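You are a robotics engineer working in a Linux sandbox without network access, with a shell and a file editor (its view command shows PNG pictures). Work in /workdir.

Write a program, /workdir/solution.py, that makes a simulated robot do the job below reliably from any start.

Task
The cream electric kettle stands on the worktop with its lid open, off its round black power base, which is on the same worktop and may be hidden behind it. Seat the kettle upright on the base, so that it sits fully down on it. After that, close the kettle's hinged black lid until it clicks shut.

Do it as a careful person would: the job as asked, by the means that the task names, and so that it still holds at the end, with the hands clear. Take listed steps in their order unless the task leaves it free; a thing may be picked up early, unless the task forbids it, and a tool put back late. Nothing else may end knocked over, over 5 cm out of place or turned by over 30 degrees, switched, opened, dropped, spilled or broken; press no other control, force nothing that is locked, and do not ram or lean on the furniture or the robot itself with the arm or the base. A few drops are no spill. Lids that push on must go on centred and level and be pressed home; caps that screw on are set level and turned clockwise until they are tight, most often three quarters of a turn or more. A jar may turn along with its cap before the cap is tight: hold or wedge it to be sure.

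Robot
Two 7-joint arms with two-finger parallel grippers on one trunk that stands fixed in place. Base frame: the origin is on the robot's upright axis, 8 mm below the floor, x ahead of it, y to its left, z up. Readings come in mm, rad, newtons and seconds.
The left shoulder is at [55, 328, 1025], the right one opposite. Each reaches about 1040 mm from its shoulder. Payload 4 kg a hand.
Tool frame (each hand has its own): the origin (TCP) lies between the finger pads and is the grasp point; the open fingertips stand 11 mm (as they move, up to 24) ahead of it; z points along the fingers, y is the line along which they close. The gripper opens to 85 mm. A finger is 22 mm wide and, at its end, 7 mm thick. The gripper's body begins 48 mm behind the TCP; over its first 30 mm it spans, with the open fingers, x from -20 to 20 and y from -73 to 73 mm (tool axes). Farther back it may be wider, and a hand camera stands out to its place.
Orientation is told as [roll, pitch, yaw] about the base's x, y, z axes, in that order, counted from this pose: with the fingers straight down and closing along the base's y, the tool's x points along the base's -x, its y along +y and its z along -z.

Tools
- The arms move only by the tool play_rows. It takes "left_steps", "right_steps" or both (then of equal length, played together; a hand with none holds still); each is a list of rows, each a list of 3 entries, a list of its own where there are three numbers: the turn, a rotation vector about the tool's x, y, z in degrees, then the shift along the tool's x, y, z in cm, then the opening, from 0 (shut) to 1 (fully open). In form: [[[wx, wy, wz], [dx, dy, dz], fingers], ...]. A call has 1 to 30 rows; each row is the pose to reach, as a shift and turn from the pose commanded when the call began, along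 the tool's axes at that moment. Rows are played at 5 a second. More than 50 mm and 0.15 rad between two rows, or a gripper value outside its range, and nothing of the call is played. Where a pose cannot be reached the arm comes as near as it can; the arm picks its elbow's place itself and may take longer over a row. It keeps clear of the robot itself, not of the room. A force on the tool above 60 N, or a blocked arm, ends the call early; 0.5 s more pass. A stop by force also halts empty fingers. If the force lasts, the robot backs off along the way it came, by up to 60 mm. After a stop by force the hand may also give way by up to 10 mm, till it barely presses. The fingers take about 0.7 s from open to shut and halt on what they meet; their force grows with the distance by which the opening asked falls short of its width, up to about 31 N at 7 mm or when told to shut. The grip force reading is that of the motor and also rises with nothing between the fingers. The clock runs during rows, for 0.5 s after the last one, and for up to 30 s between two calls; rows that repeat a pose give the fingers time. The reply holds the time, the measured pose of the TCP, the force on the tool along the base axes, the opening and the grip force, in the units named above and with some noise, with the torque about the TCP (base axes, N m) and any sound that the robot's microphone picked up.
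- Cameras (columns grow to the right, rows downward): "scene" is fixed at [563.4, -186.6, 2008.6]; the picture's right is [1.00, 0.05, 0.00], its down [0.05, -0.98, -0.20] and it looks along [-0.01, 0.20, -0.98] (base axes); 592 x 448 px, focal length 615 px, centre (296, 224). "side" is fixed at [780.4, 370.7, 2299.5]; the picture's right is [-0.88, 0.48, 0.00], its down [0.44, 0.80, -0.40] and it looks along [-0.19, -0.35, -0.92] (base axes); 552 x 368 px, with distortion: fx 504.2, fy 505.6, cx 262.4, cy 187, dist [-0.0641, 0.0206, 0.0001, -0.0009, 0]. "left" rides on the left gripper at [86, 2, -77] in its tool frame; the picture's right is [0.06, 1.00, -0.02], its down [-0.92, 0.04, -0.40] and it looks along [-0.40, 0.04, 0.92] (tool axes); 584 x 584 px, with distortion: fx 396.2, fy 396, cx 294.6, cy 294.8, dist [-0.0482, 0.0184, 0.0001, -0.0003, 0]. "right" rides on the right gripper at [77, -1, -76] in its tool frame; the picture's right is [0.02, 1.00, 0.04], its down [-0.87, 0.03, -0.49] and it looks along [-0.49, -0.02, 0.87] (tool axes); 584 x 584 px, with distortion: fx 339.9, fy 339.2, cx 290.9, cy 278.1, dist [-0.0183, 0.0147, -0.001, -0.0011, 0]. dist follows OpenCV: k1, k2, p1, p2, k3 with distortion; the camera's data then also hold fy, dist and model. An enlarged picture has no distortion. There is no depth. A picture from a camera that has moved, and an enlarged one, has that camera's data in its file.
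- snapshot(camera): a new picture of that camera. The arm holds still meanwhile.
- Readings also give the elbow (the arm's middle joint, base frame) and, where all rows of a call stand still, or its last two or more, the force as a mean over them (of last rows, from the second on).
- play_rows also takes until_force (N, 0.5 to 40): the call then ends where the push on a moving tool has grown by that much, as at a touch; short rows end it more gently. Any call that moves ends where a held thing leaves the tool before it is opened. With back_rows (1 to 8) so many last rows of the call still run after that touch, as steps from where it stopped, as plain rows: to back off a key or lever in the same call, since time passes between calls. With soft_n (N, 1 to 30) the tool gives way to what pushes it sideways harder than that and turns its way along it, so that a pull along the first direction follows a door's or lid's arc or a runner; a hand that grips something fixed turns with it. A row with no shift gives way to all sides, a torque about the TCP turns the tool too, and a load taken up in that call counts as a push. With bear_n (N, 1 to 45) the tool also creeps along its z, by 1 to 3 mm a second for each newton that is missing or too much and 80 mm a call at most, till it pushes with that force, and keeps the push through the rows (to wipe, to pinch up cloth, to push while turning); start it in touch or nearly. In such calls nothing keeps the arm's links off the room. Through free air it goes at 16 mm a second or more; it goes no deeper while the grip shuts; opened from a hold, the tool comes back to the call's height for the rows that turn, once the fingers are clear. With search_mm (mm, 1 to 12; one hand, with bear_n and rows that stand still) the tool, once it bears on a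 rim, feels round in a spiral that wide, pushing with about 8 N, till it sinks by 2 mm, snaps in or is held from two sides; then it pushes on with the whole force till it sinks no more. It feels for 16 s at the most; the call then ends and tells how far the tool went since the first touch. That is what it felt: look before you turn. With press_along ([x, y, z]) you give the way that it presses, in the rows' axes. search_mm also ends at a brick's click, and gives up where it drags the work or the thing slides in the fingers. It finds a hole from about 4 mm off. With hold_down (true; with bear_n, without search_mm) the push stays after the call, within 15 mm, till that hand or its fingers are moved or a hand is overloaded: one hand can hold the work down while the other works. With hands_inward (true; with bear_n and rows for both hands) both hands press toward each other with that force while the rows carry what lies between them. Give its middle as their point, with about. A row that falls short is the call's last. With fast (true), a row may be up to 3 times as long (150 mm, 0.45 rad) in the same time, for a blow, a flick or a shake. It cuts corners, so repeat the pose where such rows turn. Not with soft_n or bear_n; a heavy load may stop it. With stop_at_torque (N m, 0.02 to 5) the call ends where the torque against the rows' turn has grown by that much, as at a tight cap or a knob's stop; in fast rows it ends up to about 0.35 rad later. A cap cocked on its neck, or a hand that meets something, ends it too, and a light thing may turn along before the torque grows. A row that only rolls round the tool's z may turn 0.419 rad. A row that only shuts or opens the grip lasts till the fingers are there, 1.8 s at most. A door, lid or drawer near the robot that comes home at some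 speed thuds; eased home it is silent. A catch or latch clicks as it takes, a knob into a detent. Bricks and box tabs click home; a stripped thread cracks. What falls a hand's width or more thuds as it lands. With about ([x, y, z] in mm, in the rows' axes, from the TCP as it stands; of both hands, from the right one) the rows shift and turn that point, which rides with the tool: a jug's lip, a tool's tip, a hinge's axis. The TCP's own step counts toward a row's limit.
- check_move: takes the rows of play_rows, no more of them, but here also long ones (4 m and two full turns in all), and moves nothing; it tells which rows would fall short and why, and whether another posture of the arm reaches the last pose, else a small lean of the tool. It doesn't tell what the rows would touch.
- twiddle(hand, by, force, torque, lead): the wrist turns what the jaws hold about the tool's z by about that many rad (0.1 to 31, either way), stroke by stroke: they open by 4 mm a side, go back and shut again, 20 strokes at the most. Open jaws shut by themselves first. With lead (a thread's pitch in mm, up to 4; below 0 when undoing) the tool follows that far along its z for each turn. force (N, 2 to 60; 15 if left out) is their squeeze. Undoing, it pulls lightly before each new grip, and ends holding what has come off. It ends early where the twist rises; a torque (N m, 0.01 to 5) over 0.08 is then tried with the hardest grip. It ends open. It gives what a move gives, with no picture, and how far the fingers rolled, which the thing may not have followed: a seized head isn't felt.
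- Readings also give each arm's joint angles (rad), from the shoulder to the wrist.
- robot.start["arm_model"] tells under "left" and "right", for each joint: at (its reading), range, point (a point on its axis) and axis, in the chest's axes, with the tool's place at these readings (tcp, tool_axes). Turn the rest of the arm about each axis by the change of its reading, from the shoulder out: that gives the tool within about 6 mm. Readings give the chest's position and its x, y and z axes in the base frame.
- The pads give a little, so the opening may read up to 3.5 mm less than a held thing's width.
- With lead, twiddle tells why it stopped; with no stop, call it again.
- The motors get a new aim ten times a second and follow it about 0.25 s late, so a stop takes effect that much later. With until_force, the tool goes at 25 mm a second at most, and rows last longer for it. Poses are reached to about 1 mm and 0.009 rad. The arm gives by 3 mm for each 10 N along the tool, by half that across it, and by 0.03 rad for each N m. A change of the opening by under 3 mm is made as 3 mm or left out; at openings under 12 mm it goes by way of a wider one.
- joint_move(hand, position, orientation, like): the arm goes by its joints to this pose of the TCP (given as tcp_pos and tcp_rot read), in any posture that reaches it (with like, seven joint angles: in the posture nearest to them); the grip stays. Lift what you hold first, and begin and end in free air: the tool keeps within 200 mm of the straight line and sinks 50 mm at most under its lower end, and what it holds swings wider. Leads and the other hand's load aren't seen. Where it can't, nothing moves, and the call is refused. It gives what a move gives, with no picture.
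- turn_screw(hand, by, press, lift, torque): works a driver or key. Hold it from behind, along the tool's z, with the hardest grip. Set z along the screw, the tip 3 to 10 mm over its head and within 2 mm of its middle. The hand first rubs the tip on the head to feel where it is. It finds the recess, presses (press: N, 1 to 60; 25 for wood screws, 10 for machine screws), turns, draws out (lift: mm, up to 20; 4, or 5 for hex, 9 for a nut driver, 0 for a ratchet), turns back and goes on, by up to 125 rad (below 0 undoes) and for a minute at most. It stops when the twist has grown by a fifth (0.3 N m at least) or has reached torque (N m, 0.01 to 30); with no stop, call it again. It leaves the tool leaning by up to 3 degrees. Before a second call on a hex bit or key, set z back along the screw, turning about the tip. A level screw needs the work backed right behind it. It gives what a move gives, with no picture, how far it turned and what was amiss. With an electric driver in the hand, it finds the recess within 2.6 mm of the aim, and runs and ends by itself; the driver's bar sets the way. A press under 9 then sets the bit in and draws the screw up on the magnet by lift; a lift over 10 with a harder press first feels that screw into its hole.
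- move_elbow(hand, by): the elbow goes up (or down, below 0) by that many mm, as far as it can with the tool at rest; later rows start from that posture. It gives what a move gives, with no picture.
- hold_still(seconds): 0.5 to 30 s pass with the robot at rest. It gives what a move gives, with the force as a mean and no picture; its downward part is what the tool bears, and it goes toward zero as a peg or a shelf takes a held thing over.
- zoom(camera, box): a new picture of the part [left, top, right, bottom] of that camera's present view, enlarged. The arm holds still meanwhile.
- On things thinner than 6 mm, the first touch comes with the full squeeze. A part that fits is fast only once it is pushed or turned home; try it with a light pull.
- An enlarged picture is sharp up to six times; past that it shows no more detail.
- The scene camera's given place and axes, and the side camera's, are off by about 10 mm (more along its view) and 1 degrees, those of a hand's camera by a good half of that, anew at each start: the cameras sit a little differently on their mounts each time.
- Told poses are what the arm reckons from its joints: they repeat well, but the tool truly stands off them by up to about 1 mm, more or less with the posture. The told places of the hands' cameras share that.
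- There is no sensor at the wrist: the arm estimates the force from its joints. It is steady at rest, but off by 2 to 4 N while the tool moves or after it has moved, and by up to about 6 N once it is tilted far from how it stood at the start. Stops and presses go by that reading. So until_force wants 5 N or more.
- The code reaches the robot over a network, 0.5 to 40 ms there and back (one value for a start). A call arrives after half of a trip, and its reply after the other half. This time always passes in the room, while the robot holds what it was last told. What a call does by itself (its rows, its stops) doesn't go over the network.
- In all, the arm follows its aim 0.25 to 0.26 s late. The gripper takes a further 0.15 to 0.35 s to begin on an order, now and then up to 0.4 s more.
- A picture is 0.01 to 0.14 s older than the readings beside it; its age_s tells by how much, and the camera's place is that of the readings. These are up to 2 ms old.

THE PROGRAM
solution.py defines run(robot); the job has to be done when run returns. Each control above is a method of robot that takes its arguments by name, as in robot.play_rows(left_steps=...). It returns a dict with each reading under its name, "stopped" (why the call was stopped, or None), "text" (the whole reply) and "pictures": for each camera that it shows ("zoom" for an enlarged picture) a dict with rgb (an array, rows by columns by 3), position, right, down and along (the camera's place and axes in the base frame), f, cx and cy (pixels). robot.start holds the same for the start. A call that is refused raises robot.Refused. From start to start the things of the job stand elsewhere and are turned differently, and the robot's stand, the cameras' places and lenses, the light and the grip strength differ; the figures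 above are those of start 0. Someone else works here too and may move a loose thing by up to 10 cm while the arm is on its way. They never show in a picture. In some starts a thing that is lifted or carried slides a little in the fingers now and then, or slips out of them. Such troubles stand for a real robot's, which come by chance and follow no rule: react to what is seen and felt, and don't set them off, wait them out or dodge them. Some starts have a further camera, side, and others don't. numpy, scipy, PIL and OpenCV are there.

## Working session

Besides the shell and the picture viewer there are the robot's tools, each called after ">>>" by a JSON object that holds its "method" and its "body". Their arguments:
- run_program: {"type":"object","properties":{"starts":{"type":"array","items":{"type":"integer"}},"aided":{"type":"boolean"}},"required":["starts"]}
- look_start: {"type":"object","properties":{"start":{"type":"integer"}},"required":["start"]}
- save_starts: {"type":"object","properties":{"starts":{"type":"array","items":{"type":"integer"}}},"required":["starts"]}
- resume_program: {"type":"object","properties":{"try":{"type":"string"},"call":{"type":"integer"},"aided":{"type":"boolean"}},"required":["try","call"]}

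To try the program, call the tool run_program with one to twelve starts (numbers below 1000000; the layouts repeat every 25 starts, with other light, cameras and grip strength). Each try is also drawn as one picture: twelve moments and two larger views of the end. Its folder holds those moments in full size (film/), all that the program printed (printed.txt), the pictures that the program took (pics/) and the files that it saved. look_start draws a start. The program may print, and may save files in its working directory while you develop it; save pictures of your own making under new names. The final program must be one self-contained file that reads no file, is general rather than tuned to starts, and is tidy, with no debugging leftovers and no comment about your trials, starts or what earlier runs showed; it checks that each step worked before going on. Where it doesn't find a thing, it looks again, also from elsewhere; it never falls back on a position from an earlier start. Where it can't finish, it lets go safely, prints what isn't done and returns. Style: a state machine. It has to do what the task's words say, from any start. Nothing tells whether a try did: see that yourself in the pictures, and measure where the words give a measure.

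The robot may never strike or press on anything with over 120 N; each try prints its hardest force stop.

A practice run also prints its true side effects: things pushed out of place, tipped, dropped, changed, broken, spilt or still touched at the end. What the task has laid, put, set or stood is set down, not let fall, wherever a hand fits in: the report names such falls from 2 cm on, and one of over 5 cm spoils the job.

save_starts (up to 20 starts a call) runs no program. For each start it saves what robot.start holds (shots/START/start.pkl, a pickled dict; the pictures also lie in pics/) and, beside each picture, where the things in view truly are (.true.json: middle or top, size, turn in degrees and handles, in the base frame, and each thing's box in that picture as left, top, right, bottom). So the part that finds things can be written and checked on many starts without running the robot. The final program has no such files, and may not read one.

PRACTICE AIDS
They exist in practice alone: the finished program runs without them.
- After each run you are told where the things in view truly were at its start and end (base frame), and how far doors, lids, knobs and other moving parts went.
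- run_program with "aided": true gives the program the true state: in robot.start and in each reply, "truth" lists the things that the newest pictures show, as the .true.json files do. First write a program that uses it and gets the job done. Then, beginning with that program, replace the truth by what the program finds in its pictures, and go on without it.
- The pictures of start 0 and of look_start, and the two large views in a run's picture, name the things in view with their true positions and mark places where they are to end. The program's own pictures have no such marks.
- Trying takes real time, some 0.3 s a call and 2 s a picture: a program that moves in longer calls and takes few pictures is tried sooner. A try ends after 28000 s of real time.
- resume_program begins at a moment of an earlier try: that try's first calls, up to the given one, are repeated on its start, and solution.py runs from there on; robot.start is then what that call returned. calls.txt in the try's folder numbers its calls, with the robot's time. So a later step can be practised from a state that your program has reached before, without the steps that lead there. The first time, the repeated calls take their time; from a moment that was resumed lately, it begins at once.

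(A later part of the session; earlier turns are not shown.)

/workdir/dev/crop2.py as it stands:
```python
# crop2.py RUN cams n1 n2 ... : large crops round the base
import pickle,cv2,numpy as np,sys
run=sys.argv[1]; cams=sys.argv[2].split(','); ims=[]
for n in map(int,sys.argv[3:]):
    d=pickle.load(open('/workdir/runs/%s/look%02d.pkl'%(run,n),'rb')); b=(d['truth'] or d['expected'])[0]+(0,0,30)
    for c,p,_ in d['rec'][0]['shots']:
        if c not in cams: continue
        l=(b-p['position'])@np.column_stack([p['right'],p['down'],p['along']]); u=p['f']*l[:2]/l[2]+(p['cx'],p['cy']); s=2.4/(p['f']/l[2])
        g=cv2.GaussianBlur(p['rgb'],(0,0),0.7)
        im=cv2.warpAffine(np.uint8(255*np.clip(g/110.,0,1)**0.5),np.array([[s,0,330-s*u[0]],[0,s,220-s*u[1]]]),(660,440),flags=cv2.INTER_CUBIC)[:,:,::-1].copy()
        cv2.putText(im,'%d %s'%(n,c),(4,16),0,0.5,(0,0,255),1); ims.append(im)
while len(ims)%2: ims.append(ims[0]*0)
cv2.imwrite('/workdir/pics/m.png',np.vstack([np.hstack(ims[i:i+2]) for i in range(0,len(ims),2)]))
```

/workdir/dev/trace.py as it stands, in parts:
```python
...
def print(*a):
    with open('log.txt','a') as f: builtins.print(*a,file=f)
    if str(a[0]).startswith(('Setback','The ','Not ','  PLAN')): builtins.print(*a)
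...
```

>>> {"method": "run_program", "body": {"starts": [205922,872841,103829,295534,100351,945200,803595,393102,12288,697287,412818,50634]}}

```text
start 205922: the program ran to its end; ended at 241 s after 162 calls; force stops 0; side effects: none; picture: runs/063_start205922/film.png
truly, at the start (base frame, mm): kettle middle [629.0, 78.0, 1012.0], turned 21.0 degrees; kettle base top [903.0, 111.0, 931.0], turned -63.0 degrees; kettle lid middle [649.0, 86.0, 1170.0], turned to 82.0 degrees (shut 0.0, open 82.0); sponge middle [579.0, 247.0, 930.0]; towel warmer door middle [727.0, -329.0, 1113.0], turned to 0.0 degrees (shut 0.0, open 110.0); towel warmer switch middle [740.0, -478.0, 948.0], turned to -7.0 degrees (shut -7.0, open 7.0)
truly, at the end (base frame, mm): kettle middle [887.0, 138.0, 1028.0], turned 124.0 degrees; kettle base top [903.0, 111.0, 931.0], turned -63.0 degrees; kettle lid middle [902.0, 114.0, 1129.0], turned to -0.0 degrees (shut 0.0, open 82.0); towel warmer door middle [727.0, -329.0, 1113.0], turned to 0.0 degrees (shut 0.0, open 110.0); sponge middle [579.0, 247.0, 930.0]
truly, parts that move: kettle lid turns from 0 (shut) to 82 (open) degrees: 82 at the start, -0 to 82 on the way, -0 at the end; towel warmer door turns from 0 (shut) to 110 (open) degrees: 0 at the start, 0 to 0 on the way, 0 at the end; towel warmer switch turns from -7 (shut) to 7 (open) degrees: -7 at the start, -7 to -7 on the way, -7 at the end; tap spout turns from 0 (shut) to 60 (open) degrees: 0 at the start, 0 to 0 on the way, 0 at the end; kettle switch turns from 0 (shut) to 14 (open) degrees: -0 at the start, -0 to -0 on the way, 0 at the end; soap dispenser pump slides from 0 (shut) to 14 (open) mm: -0 at the start, -0 to -0 on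 the way, -0 at the end
The kettle is seated on its base.
The lid is shut.

start 872841: the program ran to its end; ended at 345 s after 244 calls; force stops 0; side effects: none; picture: runs/063_start872841/film.png
truly, at the start (base frame, mm): kettle middle [632.0, -90.0, 998.0], turned 8.0 degrees; kettle base top [956.0, -119.0, 917.0], turned 16.0 degrees; kettle lid middle [654.0, -87.0, 1156.0], turned to 82.0 degrees (shut 0.0, open 82.0); towel warmer door middle [628.0, -500.0, 1099.0], turned to 0.0 degrees (shut 0.0, open 110.0); sponge middle [548.0, 161.0, 916.0]; kettle switch middle [669.0, -183.0, 922.0], turned to -0.0 degrees (shut 0.0, open 14.0); towel warmer switch middle [612.0, -649.0, 934.0], turned to -7.0 degrees (shut -7.0, open 7.0)
truly, at the end (base frame, mm): kettle middle [935.0, -94.0, 1014.0], turned 132.0 degrees; kettle base top [956.0, -119.0, 917.0], turned 16.0 degrees; kettle lid middle [953.0, -115.0, 1115.0], turned to -0.0 degrees (shut 0.0, open 82.0); towel warmer door middle [628.0, -500.0, 1099.0], turned to 0.0 degrees (shut 0.0, open 110.0); sponge middle [548.0, 161.0, 916.0]; dish cloth middle [783.0, -518.0, 1241.0], its own corners [[665.0, -368.0, 1241.0], [633.0, -626.0, 1242.0], [894.0, -661.0, 1241.0], [926.0, -403.0, 1243.0]], 100% lying open
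truly, parts that move: kettle lid turns from 0 (shut) to 82 (open) degrees: 82 at the start, -0 to 82 on the way, -0 at the end; towel warmer door turns from 0 (shut) to 110 (open) degrees: 0 at the start, 0 to 0 on the way, 0 at the end; kettle switch turns from 0 (shut) to 14 (open) degrees: -0 at the start, -0 to -0 on the way, 0 at the end; towel warmer switch turns from -7 (shut) to 7 (open) degrees: -7 at the start, -7 to -7 on the way, -7 at the end; top right counter drawer slides from 0 (shut) to 475 (open) mm: 0 at the start, 0 to 0 on the way, 0 at the end; soap dispenser pump slides from 0 (shut) to 14 (open) mm: -0 at the start, -0 to -0 on the way, -0 at the end
The kettle is seated on its base.
The lid is shut.

start 103829: the program ran to its end; ended at 255 s after 167 calls; force stops 0; side effects: none; picture: runs/063_start103829/film.png
truly, at the start (base frame, mm): kettle middle [581.0, 1.0, 1001.0], turned -165.0 degrees; kettle base top [846.0, -22.0, 919.0], turned 1.0 degrees; kettle lid middle [560.0, -6.0, 1159.0], turned to 82.0 degrees (shut 0.0, open 82.0); towel warmer door middle [680.0, -434.0, 1102.0], turned to 0.0 degrees (shut 0.0, open 110.0); sponge middle [541.0, 171.0, 919.0]; kettle switch middle [533.0, 88.0, 925.0], turned to 0.0 degrees (shut 0.0, open 14.0); towel warmer switch middle [683.0, -583.0, 937.0], turned to -7.0 degrees (shut -7.0, open 7.0); dish cloth middle [837.0, -432.0, 1244.0], its own corners [[701.0, -298.0, 1244.0], [701.0, -558.0, 1244.0], [964.0, -561.0, 1244.0], [964.0, -301.0, 1246.0]], 100% lying open; top right counter drawer middle [699.0, -461.0, 781.0], slid to 0.0 (shut 0.0, open 475.0)
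truly, at the end (base frame, mm): kettle middle [817.0, -30.0, 1017.0], turned -165.0 degrees; kettle base top [846.0, -22.0, 919.0], turned 1.0 degrees; kettle lid middle [844.0, -24.0, 1118.0], turned to -0.0 degrees (shut 0.0, open 82.0); towel warmer door middle [680.0, -434.0, 1102.0], turned to 0.0 degrees (shut 0.0, open 110.0); sponge middle [541.0, 171.0, 919.0]; dish cloth middle [837.0, -432.0, 1244.0], its own corners [[701.0, -298.0, 1244.0], [701.0, -558.0, 1244.0], [964.0, -561.0, 1244.0], [964.0, -301.0, 1246.0]], 100% lying open
truly, parts that move: kettle lid turns from 0 (shut) to 82 (open) degrees: 82 at the start, -0 to 82 on the way, -0 at the end; towel warmer door turns from 0 (shut) to 110 (open) degrees: 0 at the start, 0 to 0 on the way, 0 at the end; kettle switch turns from 0 (shut) to 14 (open) degrees: 0 at the start, 0 to 0 on the way, 0 at the end; towel warmer switch turns from -7 (shut) to 7 (open) degrees: -7 at the start, -7 to -7 on the way, -7 at the end; top right counter drawer slides from 0 (shut) to 475 (open) mm: 0 at the start, 0 to 0 on the way, 0 at the end; tap spout turns from 0 (shut) to 60 (open) degrees: 0 at the start, 0 to 0 on the way, 0 at the end; soap dispenser pump slides from 0 (shut) to 13 (open) mm: -0 at the start, -0 to -0 on the way, -0 at the end
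The kettle is seated on its base.
The lid is shut.

start 295534: the program ran to its end; ended at 338 s after 202 calls; force stops 0; side effects: none; picture: runs/063_start295534/film.png
truly, at the start (base frame, mm): kettle middle [678.0, -47.0, 1018.0], turned -10.0 degrees; kettle base top [911.0, -56.0, 936.0], turned -79.0 degrees; kettle lid middle [700.0, -50.0, 1176.0], turned to 82.0 degrees (shut 0.0, open 82.0); sponge middle [561.0, 149.0, 936.0]; towel warmer door middle [711.0, -463.0, 1119.0], turned to 0.0 degrees (shut 0.0, open 110.0); kettle switch middle [686.0, -146.0, 942.0], turned to 0.0 degrees (shut 0.0, open 14.0)
truly, at the end (base frame, mm): kettle middle [890.0, -32.0, 1034.0], turned 133.0 degrees; kettle base top [911.0, -56.0, 936.0], turned -79.0 degrees; kettle lid middle [908.0, -53.0, 1135.0], turned to -0.0 degrees (shut 0.0, open 82.0); towel warmer door middle [711.0, -463.0, 1119.0], turned to 0.0 degrees (shut 0.0, open 110.0); sponge middle [561.0, 149.0, 936.0]
truly, parts that move: kettle lid turns from 0 (shut) to 82 (open) degrees: 82 at the start, -0 to 82 on the way, -0 at the end; towel warmer door turns from 0 (shut) to 110 (open) degrees: 0 at the start, 0 to 0 on the way, 0 at the end; kettle switch turns from 0 (shut) to 14 (open) degrees: 0 at the start, 0 to 0 on the way, 0 at the end; soap dispenser pump slides from 0 (shut) to 14 (open) mm: -0 at the start, -0 to -0 on the way, -0 at the end
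The kettle is seated on its base.
The lid is shut.

start 100351: the program ran to its end; ended at 269 s after 178 calls; force stops 0; side effects: none; picture: runs/063_start100351/film.png
truly, at the start (base frame, mm): kettle middle [575.0, -102.0, 1016.0], turned -10.0 degrees; kettle base top [828.0, -154.0, 935.0], turned -7.0 degrees; kettle lid middle [597.0, -105.0, 1174.0], turned to 82.0 degrees (shut 0.0, open 82.0); towel warmer door middle [610.0, -541.0, 1117.0], turned to 0.0 degrees (shut 0.0, open 110.0); kettle switch middle [581.0, -201.0, 940.0], turned to 0.0 degrees (shut 0.0, open 14.0); sponge middle [577.0, 108.0, 934.0]; dish cloth middle [766.0, -559.0, 1259.0], its own corners [[649.0, -408.0, 1259.0], [616.0, -666.0, 1259.0], [876.0, -703.0, 1259.0], [909.0, -445.0, 1261.0]], 100% lying open; top right counter drawer middle [626.0, -570.0, 796.0], slid to 0.0 (shut 0.0, open 475.0); kettle base middle [828.0, -154.0, 929.0], turned -97.0 degrees
truly, at the end (base frame, mm): kettle middle [821.0, -123.0, 1032.0], turned 105.0 degrees; kettle base top [828.0, -154.0, 935.0], turned -7.0 degrees; kettle lid middle [828.0, -150.0, 1133.0], turned to -0.0 degrees (shut 0.0, open 82.0); towel warmer door middle [610.0, -541.0, 1117.0], turned to 0.0 degrees (shut 0.0, open 110.0); sponge middle [577.0, 108.0, 934.0]; dish cloth middle [766.0, -559.0, 1259.0], its own corners [[649.0, -408.0, 1259.0], [616.0, -666.0, 1259.0], [876.0, -703.0, 1259.0], [909.0, -445.0, 1261.0]], 100% lying open
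truly, parts that move: kettle lid turns from 0 (shut) to 82 (open) degrees: 82 at the start, -0 to 82 on the way, -0 at the end; towel warmer door turns from 0 (shut) to 110 (open) degrees: 0 at the start, 0 to 0 on the way, 0 at the end; kettle switch turns from 0 (shut) to 14 (open) degrees: 0 at the start, 0 to 0 on the way, 0 at the end; top right counter drawer slides from 0 (shut) to 475 (open) mm: 0 at the start, 0 to 0 on the way, 0 at the end; tap spout turns from 0 (shut) to 60 (open) degrees: 0 at the start, 0 to 0 on the way, 0 at the end; soap dispenser pump slides from 0 (shut) to 13 (open) mm: -0 at the start, -0 to -0 on the way, -0 at the end
The kettle is seated on its base.
The lid is shut.

start 945200: the program ran to its end; ended at 235 s after 165 calls; force stops 0; side effects: none; picture: runs/063_start945200/film.png
truly, at the start (base frame, mm): kettle middle [597.0, -11.0, 1016.0], turned 153.0 degrees; kettle base top [841.0, -25.0, 935.0], turned -2.0 degrees; kettle lid middle [577.0, -2.0, 1174.0], turned to 82.0 degrees (shut 0.0, open 82.0); towel warmer door middle [657.0, -429.0, 1117.0], turned to 0.0 degrees (shut 0.0, open 110.0); sponge middle [597.0, 221.0, 934.0]; kettle switch middle [619.0, 86.0, 940.0], turned to 0.0 degrees (shut 0.0, open 14.0)
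truly, at the end (base frame, mm): kettle middle [809.0, -24.0, 1032.0], turned 177.0 degrees; kettle base top [841.0, -25.0, 935.0], turned -2.0 degrees; kettle lid middle [837.0, -26.0, 1133.0], turned to -0.0 degrees (shut 0.0, open 82.0); towel warmer door middle [657.0, -429.0, 1117.0], turned to 0.0 degrees (shut 0.0, open 110.0); sponge middle [597.0, 221.0, 934.0]; dish cloth middle [813.0, -434.0, 1259.0], its own corners [[683.0, -294.0, 1259.0], [673.0, -554.0, 1259.0], [935.0, -568.0, 1259.0], [946.0, -308.0, 1261.0]], 100% lying open
truly, parts that move: kettle lid turns from 0 (shut) to 82 (open) degrees: 82 at the start, -0 to 82 on the way, -0 at the end; towel warmer door turns from 0 (shut) to 110 (open) degrees: 0 at the start, 0 to 0 on the way, 0 at the end; kettle switch turns from 0 (shut) to 14 (open) degrees: 0 at the start, 0 to 0 on the way, 0 at the end; soap dispenser pump slides from 0 (shut) to 13 (open) mm: -0 at the start, -0 to -0 on the way, -0 at the end
The kettle is seated on its base.
The lid is shut.

start 803595: the program ran to its end; ended at 252 s after 169 calls; force stops 0; side effects: none; picture: runs/063_start803595/film.png
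truly, at the start (base frame, mm): kettle middle [638.0, 74.0, 1012.0], turned 17.0 degrees; kettle base top [893.0, 82.0, 931.0], turned 19.0 degrees; kettle lid middle [659.0, 80.0, 1171.0], turned to 82.0 degrees (shut 0.0, open 82.0); sponge middle [528.0, 227.0, 931.0]; towel warmer door middle [706.0, -357.0, 1114.0], turned to 0.0 degrees (shut 0.0, open 110.0); towel warmer switch middle [713.0, -506.0, 949.0], turned to -7.0 degrees (shut -7.0, open 7.0)
truly, at the end (base frame, mm): kettle middle [876.0, 108.0, 1028.0], turned 124.0 degrees; kettle base top [893.0, 82.0, 931.0], turned 19.0 degrees; kettle lid middle [891.0, 85.0, 1129.0], turned to -0.0 degrees (shut 0.0, open 82.0); towel warmer door middle [706.0, -357.0, 1114.0], turned to 0.0 degrees (shut 0.0, open 110.0); sponge middle [528.0, 227.0, 931.0]; dish cloth middle [862.0, -349.0, 1255.0], its own corners [[722.0, -220.0, 1256.0], [731.0, -480.0, 1256.0], [994.0, -474.0, 1256.0], [985.0, -214.0, 1257.0]], 100% lying open
truly, parts that move: kettle lid turns from 0 (shut) to 82 (open) degrees: 82 at the start, -0 to 82 on the way, -0 at the end; towel warmer door turns from 0 (shut) to 110 (open) degrees: 0 at the start, 0 to 0 on the way, 0 at the end; towel warmer switch turns from -7 (shut) to 7 (open) degrees: -7 at the start, -7 to -7 on the way, -7 at the end; tap spout turns from 0 (shut) to 60 (open) degrees: 0 at the start, 0 to 0 on the way, 0 at the end; kettle switch turns from 0 (shut) to 14 (open) degrees: -0 at the start, -0 to -0 on the way, 0 at the end; soap dispenser pump slides from 0 (shut) to 13 (open) mm: -0 at the start, -0 to -0 on the way, -0 at the end
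The kettle is seated on its base.
The lid is shut.

start 393102: the program ran to its end; ended at 269 s after 186 calls; force stops 0; side effects: none; picture: runs/063_start393102/film.png
truly, at the start (base frame, mm): kettle middle [649.0, 4.0, 1012.0], turned 9.0 degrees; kettle base top [943.0, 23.0, 930.0], turned -59.0 degrees; kettle lid middle [671.0, 7.0, 1170.0], turned to 82.0 degrees (shut 0.0, open 82.0); sponge middle [517.0, 217.0, 930.0]; towel warmer door middle [704.0, -411.0, 1113.0], turned to 0.0 degrees (shut 0.0, open 110.0); kettle switch middle [687.0, -88.0, 936.0], turned to -0.0 degrees (shut 0.0, open 14.0)
truly, at the end (base frame, mm): kettle middle [934.0, 53.0, 1028.0], turned 105.0 degrees; kettle base top [943.0, 23.0, 930.0], turned -59.0 degrees; kettle lid middle [941.0, 25.0, 1128.0], turned to -0.0 degrees (shut 0.0, open 82.0); towel warmer door middle [704.0, -411.0, 1113.0], turned to 0.0 degrees (shut 0.0, open 110.0); sponge middle [517.0, 217.0, 930.0]; dish cloth middle [860.0, -399.0, 1254.0], its own corners [[716.0, -274.0, 1255.0], [733.0, -534.0, 1255.0], [995.0, -520.0, 1255.0], [978.0, -261.0, 1257.0]], 100% lying open
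truly, parts that move: kettle lid turns from 0 (shut) to 82 (open) degrees: 82 at the start, -0 to 82 on the way, -0 at the end; towel warmer door turns from 0 (shut) to 110 (open) degrees: 0 at the start, 0 to 0 on the way, 0 at the end; kettle switch turns from 0 (shut) to 14 (open) degrees: -0 at the start, -0 to -0 on the way, 0 at the end; tap spout turns from 0 (shut) to 60 (open) degrees: 0 at the start, 0 to 0 on the way, 0 at the end; soap dispenser pump slides from 0 (shut) to 12 (open) mm: -0 at the start, -0 to -0 on the way, -0 at the end; tap lever turns from 0 (shut) to 40 (open) degrees: 0 at the start, 0 to 0 on the way, 0 at the end
The kettle is seated on its base.
The lid is shut.

start 12288: the program ran to its end; ended at 273 s after 209 calls; force stops 0; side effects: none; picture: runs/063_start12288/film.png
truly, at the start (base frame, mm): kettle middle [651.0, 84.0, 1017.0], turned 1.0 degrees; kettle base top [891.0, 67.0, 936.0], turned -172.0 degrees; kettle lid middle [673.0, 85.0, 1176.0], turned to 82.0 degrees (shut 0.0, open 82.0); towel warmer door middle [694.0, -361.0, 1118.0], turned to 0.0 degrees (shut 0.0, open 110.0); sponge middle [523.0, 265.0, 936.0]; towel warmer switch middle [701.0, -510.0, 953.0], turned to -7.0 degrees (shut -7.0, open 7.0); dish cloth middle [850.0, -354.0, 1260.0], its own corners [[710.0, -224.0, 1261.0], [719.0, -484.0, 1261.0], [981.0, -479.0, 1260.0], [973.0, -219.0, 1262.0]], 100% lying open; top right counter drawer middle [713.0, -387.0, 797.0], slid to 0.0 (shut 0.0, open 475.0); kettle switch middle [677.0, -12.0, 941.0], turned to -0.0 degrees (shut 0.0, open 14.0)
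truly, at the end (base frame, mm): kettle middle [887.0, 99.0, 1033.0], turned 107.0 degrees; kettle base top [891.0, 71.0, 936.0], turned -175.0 degrees; kettle lid middle [894.0, 72.0, 1134.0], turned to -0.0 degrees (shut 0.0, open 82.0); towel warmer door middle [694.0, -361.0, 1118.0], turned to 0.0 degrees (shut 0.0, open 110.0); sponge middle [523.0, 265.0, 936.0]; dish cloth middle [850.0, -354.0, 1260.0], its own corners [[710.0, -224.0, 1261.0], [719.0, -484.0, 1261.0], [981.0, -479.0, 1260.0], [973.0, -219.0, 1262.0]], 100% lying open
truly, parts that move: kettle lid turns from 0 (shut) to 82 (open) degrees: 82 at the start, -0 to 82 on the way, -0 at the end; towel warmer door turns from 0 (shut) to 110 (open) degrees: 0 at the start, 0 to 0 on the way, 0 at the end; towel warmer switch turns from -7 (shut) to 7 (open) degrees: -7 at the start, -7 to -7 on the way, -7 at the end; top right counter drawer slides from 0 (shut) to 475 (open) mm: 0 at the start, 0 to 0 on the way, 0 at the end; kettle switch turns from 0 (shut) to 14 (open) degrees: -0 at the start, -0 to -0 on the way, 0 at the end; soap dispenser pump slides from 0 (shut) to 13 (open) mm: -0 at the start, -0 to -0 on the way, -0 at the end; tap lever turns from 0 (shut) to 40 (open) degrees: 0 at the start, 0 to 0 on the way, 0 at the end; tap spout turns from 0 (shut) to 60 (open) degrees: 0 at the start, 0 to 0 on the way, 0 at the end
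The kettle is seated on its base.
The lid is shut.

start 697287: the program ran to its end; ended at 252 s after 151 calls; force stops 0; side effects: none; picture: runs/063_start697287/film.png
truly, at the start (base frame, mm): kettle middle [625.0, 57.0, 1000.0], turned 165.0 degrees; kettle base top [914.0, 51.0, 919.0], turned 56.0 degrees; kettle lid middle [604.0, 62.0, 1159.0], turned to 82.0 degrees (shut 0.0, open 82.0); sponge middle [548.0, 289.0, 919.0]; towel warmer door middle [702.0, -372.0, 1102.0], turned to 0.0 degrees (shut 0.0, open 110.0); kettle switch middle [627.0, 157.0, 925.0], turned to -0.0 degrees (shut 0.0, open 14.0); towel warmer switch middle [705.0, -521.0, 937.0], turned to -7.0 degrees (shut -7.0, open 7.0)
truly, at the end (base frame, mm): kettle middle [886.0, 49.0, 1016.0], turned -174.0 degrees; kettle base top [914.0, 51.0, 919.0], turned 56.0 degrees; kettle lid middle [913.0, 51.0, 1117.0], turned to -0.0 degrees (shut 0.0, open 82.0); towel warmer door middle [702.0, -372.0, 1102.0], turned to 0.0 degrees (shut 0.0, open 110.0); sponge middle [548.0, 289.0, 919.0]; dish cloth middle [859.0, -369.0, 1243.0], its own corners [[723.0, -235.0, 1244.0], [724.0, -496.0, 1244.0], [987.0, -498.0, 1244.0], [986.0, -238.0, 1245.0]], 100% lying open
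truly, parts that move: kettle lid turns from 0 (shut) to 82 (open) degrees: 82 at the start, -0 to 82 on the way, -0 at the end; towel warmer door turns from 0 (shut) to 110 (open) degrees: 0 at the start, 0 to 0 on the way, 0 at the end; kettle switch turns from 0 (shut) to 14 (open) degrees: -0 at the start, -0 to -0 on the way, 0 at the end; towel warmer switch turns from -7 (shut) to 7 (open) degrees: -7 at the start, -7 to -7 on the way, -7 at the end; tap spout turns from 0 (shut) to 60 (open) degrees: 0 at the start, 0 to 0 on the way, 0 at the end; soap dispenser pump slides from 0 (shut) to 13 (open) mm: -0 at the start, -0 to -0 on the way, -0 at the end
The kettle is seated on its base.
The lid is shut.

start 412818: the program ran to its end; ended at 247 s after 153 calls; force stops 0; side effects: none; picture: runs/063_start412818/film.png
truly, at the start (base frame, mm): kettle middle [658.0, 0.0, 1013.0], turned -3.0 degrees; kettle base top [898.0, -24.0, 931.0], turned 154.0 degrees; kettle lid middle [680.0, 0.0, 1171.0], turned to 82.0 degrees (shut 0.0, open 82.0); towel warmer door middle [672.0, -436.0, 1114.0], turned to 0.0 degrees (shut 0.0, open 110.0); sponge middle [651.0, 209.0, 931.0]; kettle switch middle [678.0, -97.0, 937.0], turned to -0.0 degrees (shut 0.0, open 14.0)
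truly, at the end (base frame, mm): kettle middle [890.0, 6.0, 1029.0], turned 105.0 degrees; kettle lid middle [897.0, -21.0, 1129.0], turned to -0.0 degrees (shut 0.0, open 82.0); towel warmer door middle [672.0, -436.0, 1114.0], turned to 0.0 degrees (shut 0.0, open 110.0); sponge middle [651.0, 209.0, 931.0]; dish cloth middle [828.0, -443.0, 1255.0], its own corners [[701.0, -301.0, 1256.0], [685.0, -561.0, 1256.0], [948.0, -580.0, 1256.0], [963.0, -320.0, 1258.0]], 100% lying open
truly, parts that move: kettle lid turns from 0 (shut) to 82 (open) degrees: 82 at the start, -0 to 82 on the way, -0 at the end; towel warmer door turns from 0 (shut) to 110 (open) degrees: 0 at the start, 0 to 0 on the way, 0 at the end; kettle switch turns from 0 (shut) to 14 (open) degrees: -0 at the start, -0 to -0 on the way, 0 at the end; towel warmer switch turns from -7 (shut) to 7 (open) degrees: -7 at the start, -7 to -7 on the way, -7 at the end; soap dispenser pump slides from 0 (shut) to 14 (open) mm: -0 at the start, -0 to -0 on the way, -0 at the end; tap spout turns from 0 (shut) to 60 (open) degrees: 0 at the start, 0 to 0 on the way, 0 at the end; tap lever turns from 0 (shut) to 40 (open) degrees: 0 at the start, 0 to 0 on the way, 0 at the end
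The kettle is seated on its base.
The lid is shut.

start 50634: the program ran to its end; ended at 326 s after 198 calls; force stops 0; side effects: none; picture: runs/063_start50634/film.png
truly, at the start (base frame, mm): kettle middle [678.0, -47.0, 1018.0], turned -10.0 degrees; kettle base top [911.0, -56.0, 936.0], turned -79.0 degrees; kettle lid middle [700.0, -50.0, 1176.0], turned to 82.0 degrees (shut 0.0, open 82.0); sponge middle [561.0, 149.0, 936.0]; towel warmer door middle [711.0, -463.0, 1119.0], turned to 0.0 degrees (shut 0.0, open 110.0); kettle switch middle [686.0, -146.0, 942.0], turned to 0.0 degrees (shut 0.0, open 14.0)
truly, at the end (base frame, mm): kettle middle [892.0, -33.0, 1034.0], turned 132.0 degrees; kettle lid middle [910.0, -54.0, 1135.0], turned to -0.0 degrees (shut 0.0, open 82.0); towel warmer door middle [711.0, -463.0, 1119.0], turned to 0.0 degrees (shut 0.0, open 110.0); sponge middle [561.0, 149.0, 936.0]
truly, parts that move: kettle lid turns from 0 (shut) to 82 (open) degrees: 82 at the start, -0 to 82 on the way, -0 at the end; towel warmer door turns from 0 (shut) to 110 (open) degrees: 0 at the start, 0 to 0 on the way, 0 at the end; kettle switch turns from 0 (shut) to 14 (open) degrees: 0 at the start, 0 to 0 on the way, 0 at the end; tap spout turns from 0 (shut) to 60 (open) degrees: 0 at the start, 0 to 0 on the way, 0 at the end; soap dispenser pump slides from 0 (shut) to 14 (open) mm: -0 at the start, -0 to -0 on the way, -0 at the end
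The kettle is seated on its base.
The lid is shut.
```

```bash
cd /workdir && ls runs/020_start17 runs/020_start15; ls -d runs/*start15 runs/*start115 runs/*start215265 | tr '\n' ' '; echo; for i in 1 2 3 4 5 6 7 8 9 10 11 12; do echo "== exp$i: $(wc -l < dev/exp$i.py) lines: $(grep -v '^\s*$' dev/exp$i.py | grep -i -m3 "print\|def " | cut -c1-110 | tr '\n' '|')"; done; python3 - <<'E'
import cv2
a=cv2.imread('runs/020_start15/film.png'); print(a.shape)
cv2.imwrite('pics/m.png',cv2.resize(a,None,fx=1400/a.shape[1],fy=1400/a.shape[1],interpolation=cv2.INTER_AREA))
E
```

```text
runs/020_start15:
calls.txt
film
film.png
pics
printed.txt
solution.py

runs/020_start17:
calls.txt
film
film.png
pics
printed.txt
solution.py
runs/020_start15 runs/021_start15 runs/022_start15 runs/023_start15 runs/024_start15 runs/025_start15 runs/027_start15 runs/028_start15 runs/029_start15 runs/030_start15 runs/031_start15 runs/032_start15 runs/033_start15 runs/034_start15 runs/035_start15 runs/036_start15 runs/038_start115 runs/041_start215265 runs/048_start115 runs/048_start15 runs/049_start15 runs/050_start15 runs/051_start15 
== exp1: 22 lines: def run(robot):|    def shot(n):|        print(n,R.pose[:3,3].round(1),R.reply['right_wrist_force'],R.reply['right_wrist_torque'],R.width,T.get|
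== exp2: 18 lines: def run(robot):|        p=between(a,g,s); j=L.posture(p); print('gap',ball_gap(L.balls(j),R.balls()),ball_gap(L.balls(j),kettl|    j=L.posture(prop); print('gap',ball_gap(L.balls(j),R.balls()),ball_gap(L.balls(j),kettle_balls(job.layout)|
== exp3: 13 lines: def run(robot):|    base=job.layout.base; c=job.sight.cord; print('gap'); arm=L|    spot=apply(frame(base,132),(97,0,13)); way=unit(apply(turn,spot)-spot); print(way)|
== exp4: 21 lines: def run(robot):|    print('gap')|        print('  off %.1f'%d,'yaw',yaw,'N %.1f'%N,'slid',np.round(apart(self.grip,self.move.grip),1))|
== exp5: 15 lines: def run(robot):|    print('gap')|    def heeled(height,turn,tilt=12,toward=255):|
== exp6: 8 lines: def run(robot):|    job=_job(robot,1,70,123,-30,(120,24,.5)); L,R=job.arms; job.move=job.grip=None; R.opening=50; print('gap')|    except Setback as e: print('Setback',e)|
== exp7: 21 lines: def run(robot):|            nxt=job.lower(); print('The next',nxt.__name__)|    except Setback as e: print('Setback',e)|
== exp8: 6 lines: def run(robot):|    print('The truth',T.base,T.kettle[:3,3],angles(T.kettle),T.lid,_tl.tilt)|    print('The look',s.look(T,False),s.quality)|
== exp9: 13 lines: def _begin(robot):|def run(robot):|        nxt=job.lower(); print('The next',nxt.__name__,job.layout.kettle[:3,3]-job.layout.base,lean(job.layout|
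== exp10: 5 lines: def landings(s,hold):|
== exp11: 20 lines: def carry(s):|        s.did=True; print('SLACKEN')|
== exp12: 21 lines: def decide(s):|        s.did=True; print('SLACKEN'); c=s.sight.cord|def solids(s):|
(1000, 1280, 3)
```

View /workdir/pics/m.png

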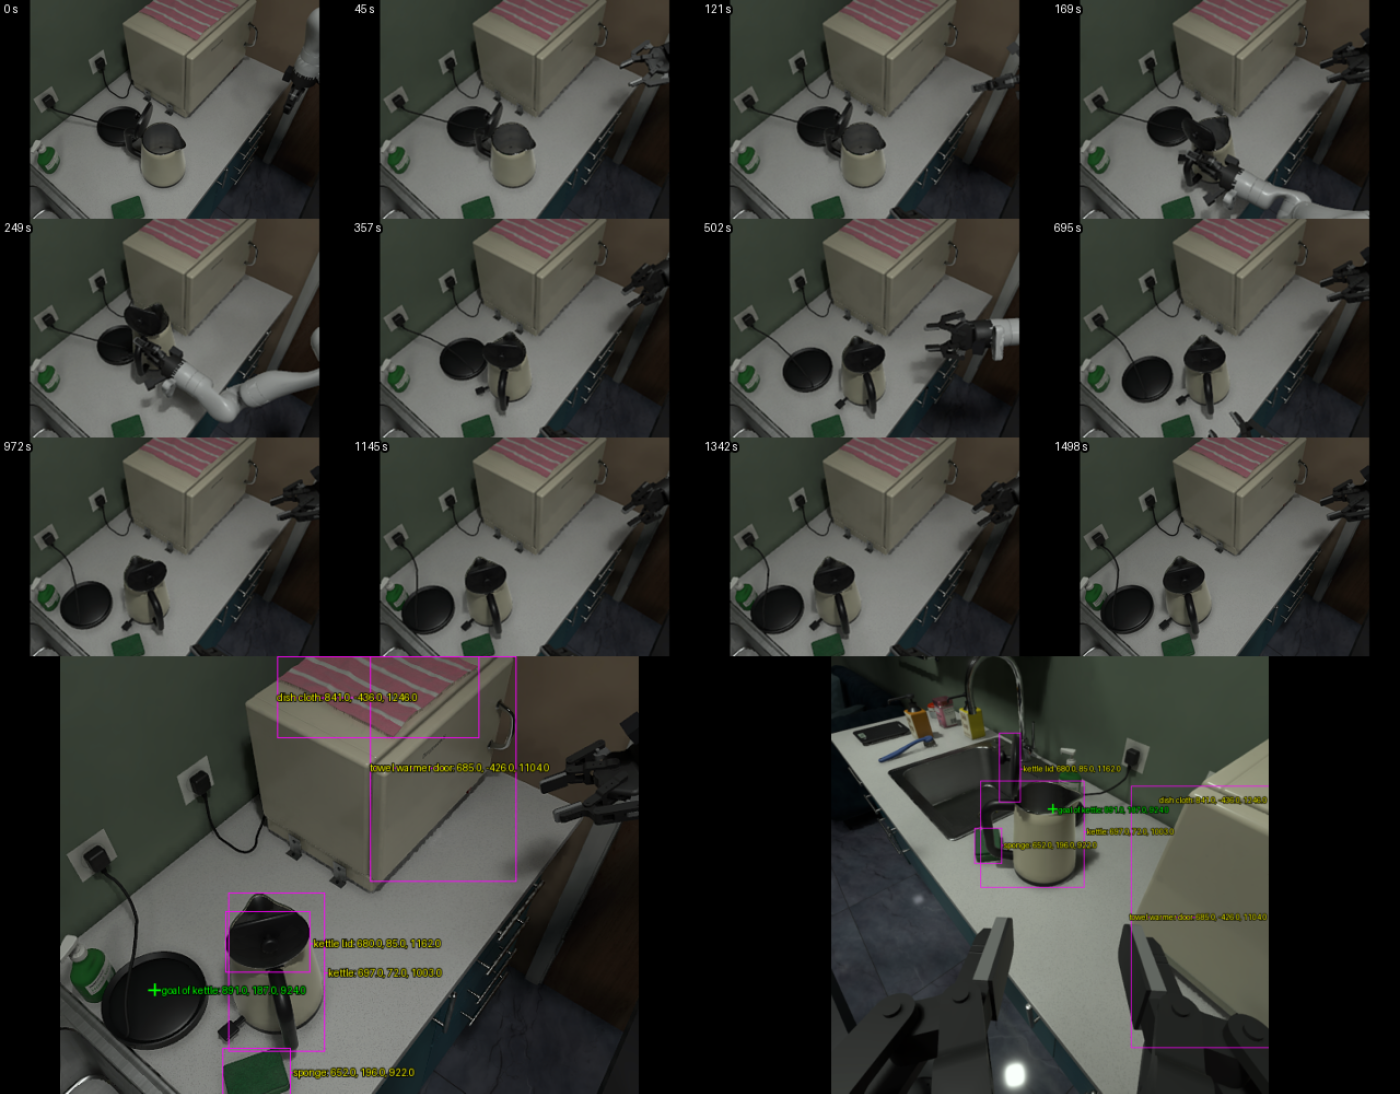

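```bash
cd /workdir && grep -n "PLAN\|Setback\|SURVEY\|RECOVER\|GIVE" runs/048_start15/log.txt | cut -c1-140; grep "look" runs/048_start15/log.txt | sed -E 's/.*look ([0-9]+).*lean ([^ ]*).*byaw/\1 \2/' | tail -n 16; tail -n 3 runs/048_start15/calls.txt; python3 dev/crop2.py 048_start15 scene,left 2 31
```

```text
4:SURVEY
8:  PLAN cord 116 24 0.63
10:  PLAN 17.1 left offset 94 from [654.2   2.7 904.9] 13 to [655.1  -1.5 904.9] 90 swing 0 2.5s
42:  PLAN 35.9 right offset 70 from [657.1  -3.1 905.4] 90 to [897.3 -45.7 921.2] 123 swing -30 2.1s
86:Setback in clear_cord: the cord lies across the seat and does not give way
87:RECOVER
96:SURVEY
100:  PLAN cord 108 24 0.66
101:GIVE_UP
17 1.6/2 89.0 [896. -47.] off [-238.8   37.8   16.4]
18 0.5/1 89.0 [896. -47.] off [-239.3   36.1   38.1]
19 1.6/2 89.0 [896. -47.] off [-149.7  -31.5   39.3]
20 1.2/1 89.0 [896. -47.] off [-55.7 -89.6  38.5]
21 0.2/1 89.0 [896. -47.] off [ 28.3 -57.7  37.1]
22 3.3/4 89.0 [896. -47.] off [ 28.  -57.2  25.3]
23 3.7/4 89.0 [896. -46.] off [ 22.7 -44.4  26.7]
24 5.2/6 88.0 [897. -45.] off [ 18.2 -37.9  28.8]
25 5.0/6 86.0 [897. -42.] off [ 15.  -30.5  28.2]
26 3.5/4 80.0 [888. -27.] off [ 18.5 -31.1  26.4]
27 3.6/4 75.0 [880. -13.] off [ 19.4 -33.2  26.1]
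28 0.1/1 75.0 [880. -13.] off [ 43.1 -91.3  36.1]
29 0.2/0 75.0 [880. -13.] off [-224.7   12.6    0.4]
30 0.4/0 165.0 [880. -13.] off [-224.7   12.6    0.4]
31 0.4/0 165.0 [880. -13.] off [-224.8   12.5    0.4]
32 0.4/0 165.0 [880. -13.] off [-224.7   12.7    0.6]
243 421.8 s joint_move
244 424.5 s joint_move
245 426.8 s joint_move
```

View /workdir/pics/m.png

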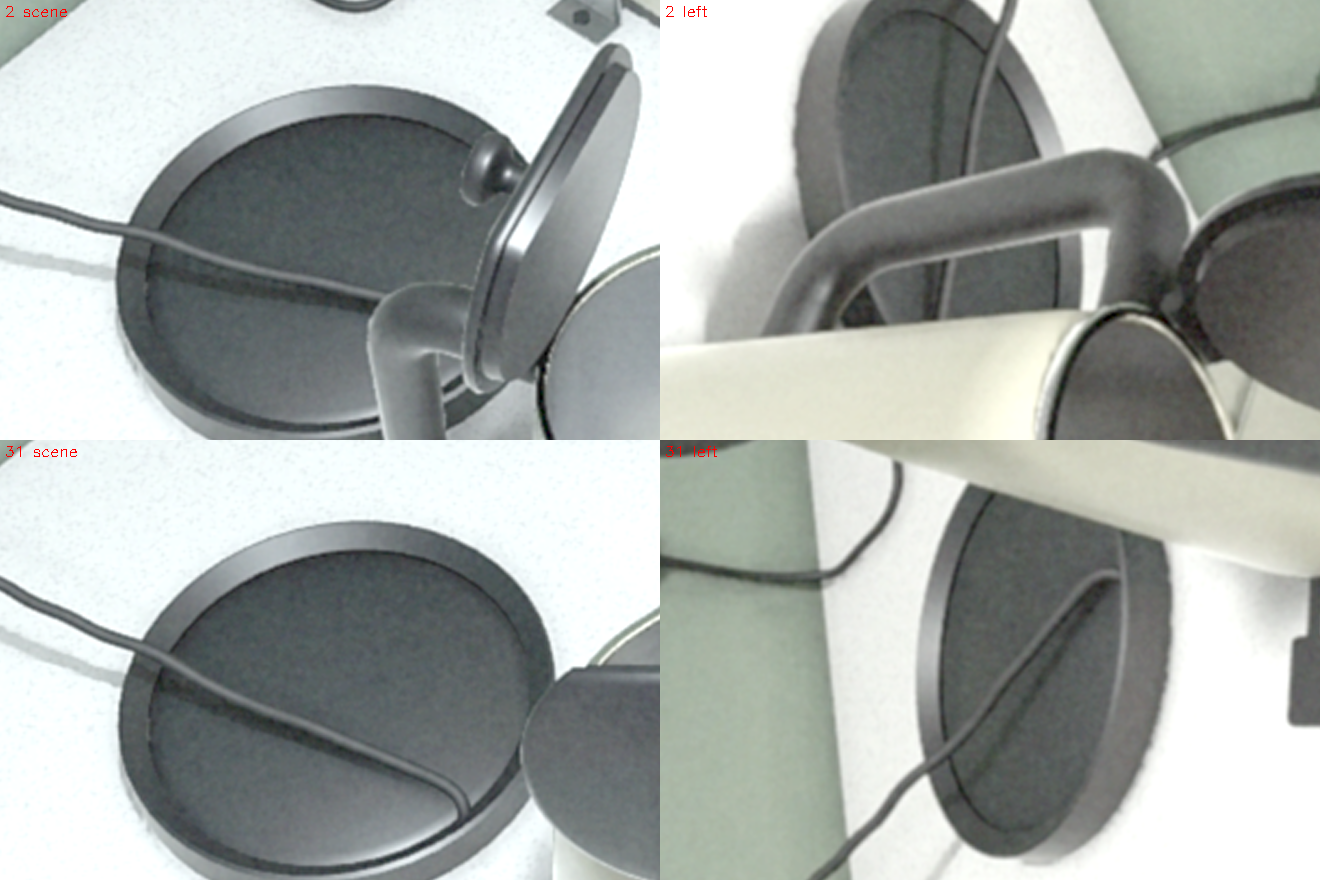

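```bash
cd /workdir && cmp solution.py dev/solution_063.py && echo same && wc -l solution.py && ls runs | tail -15
```

```text
same
1329 solution.py
062_start1
062_start3
062_start5
063_start100351
063_start103829
063_start12288
063_start205922
063_start295534
063_start393102
063_start412818
063_start50634
063_start697287
063_start803595
063_start872841
063_start945200
```

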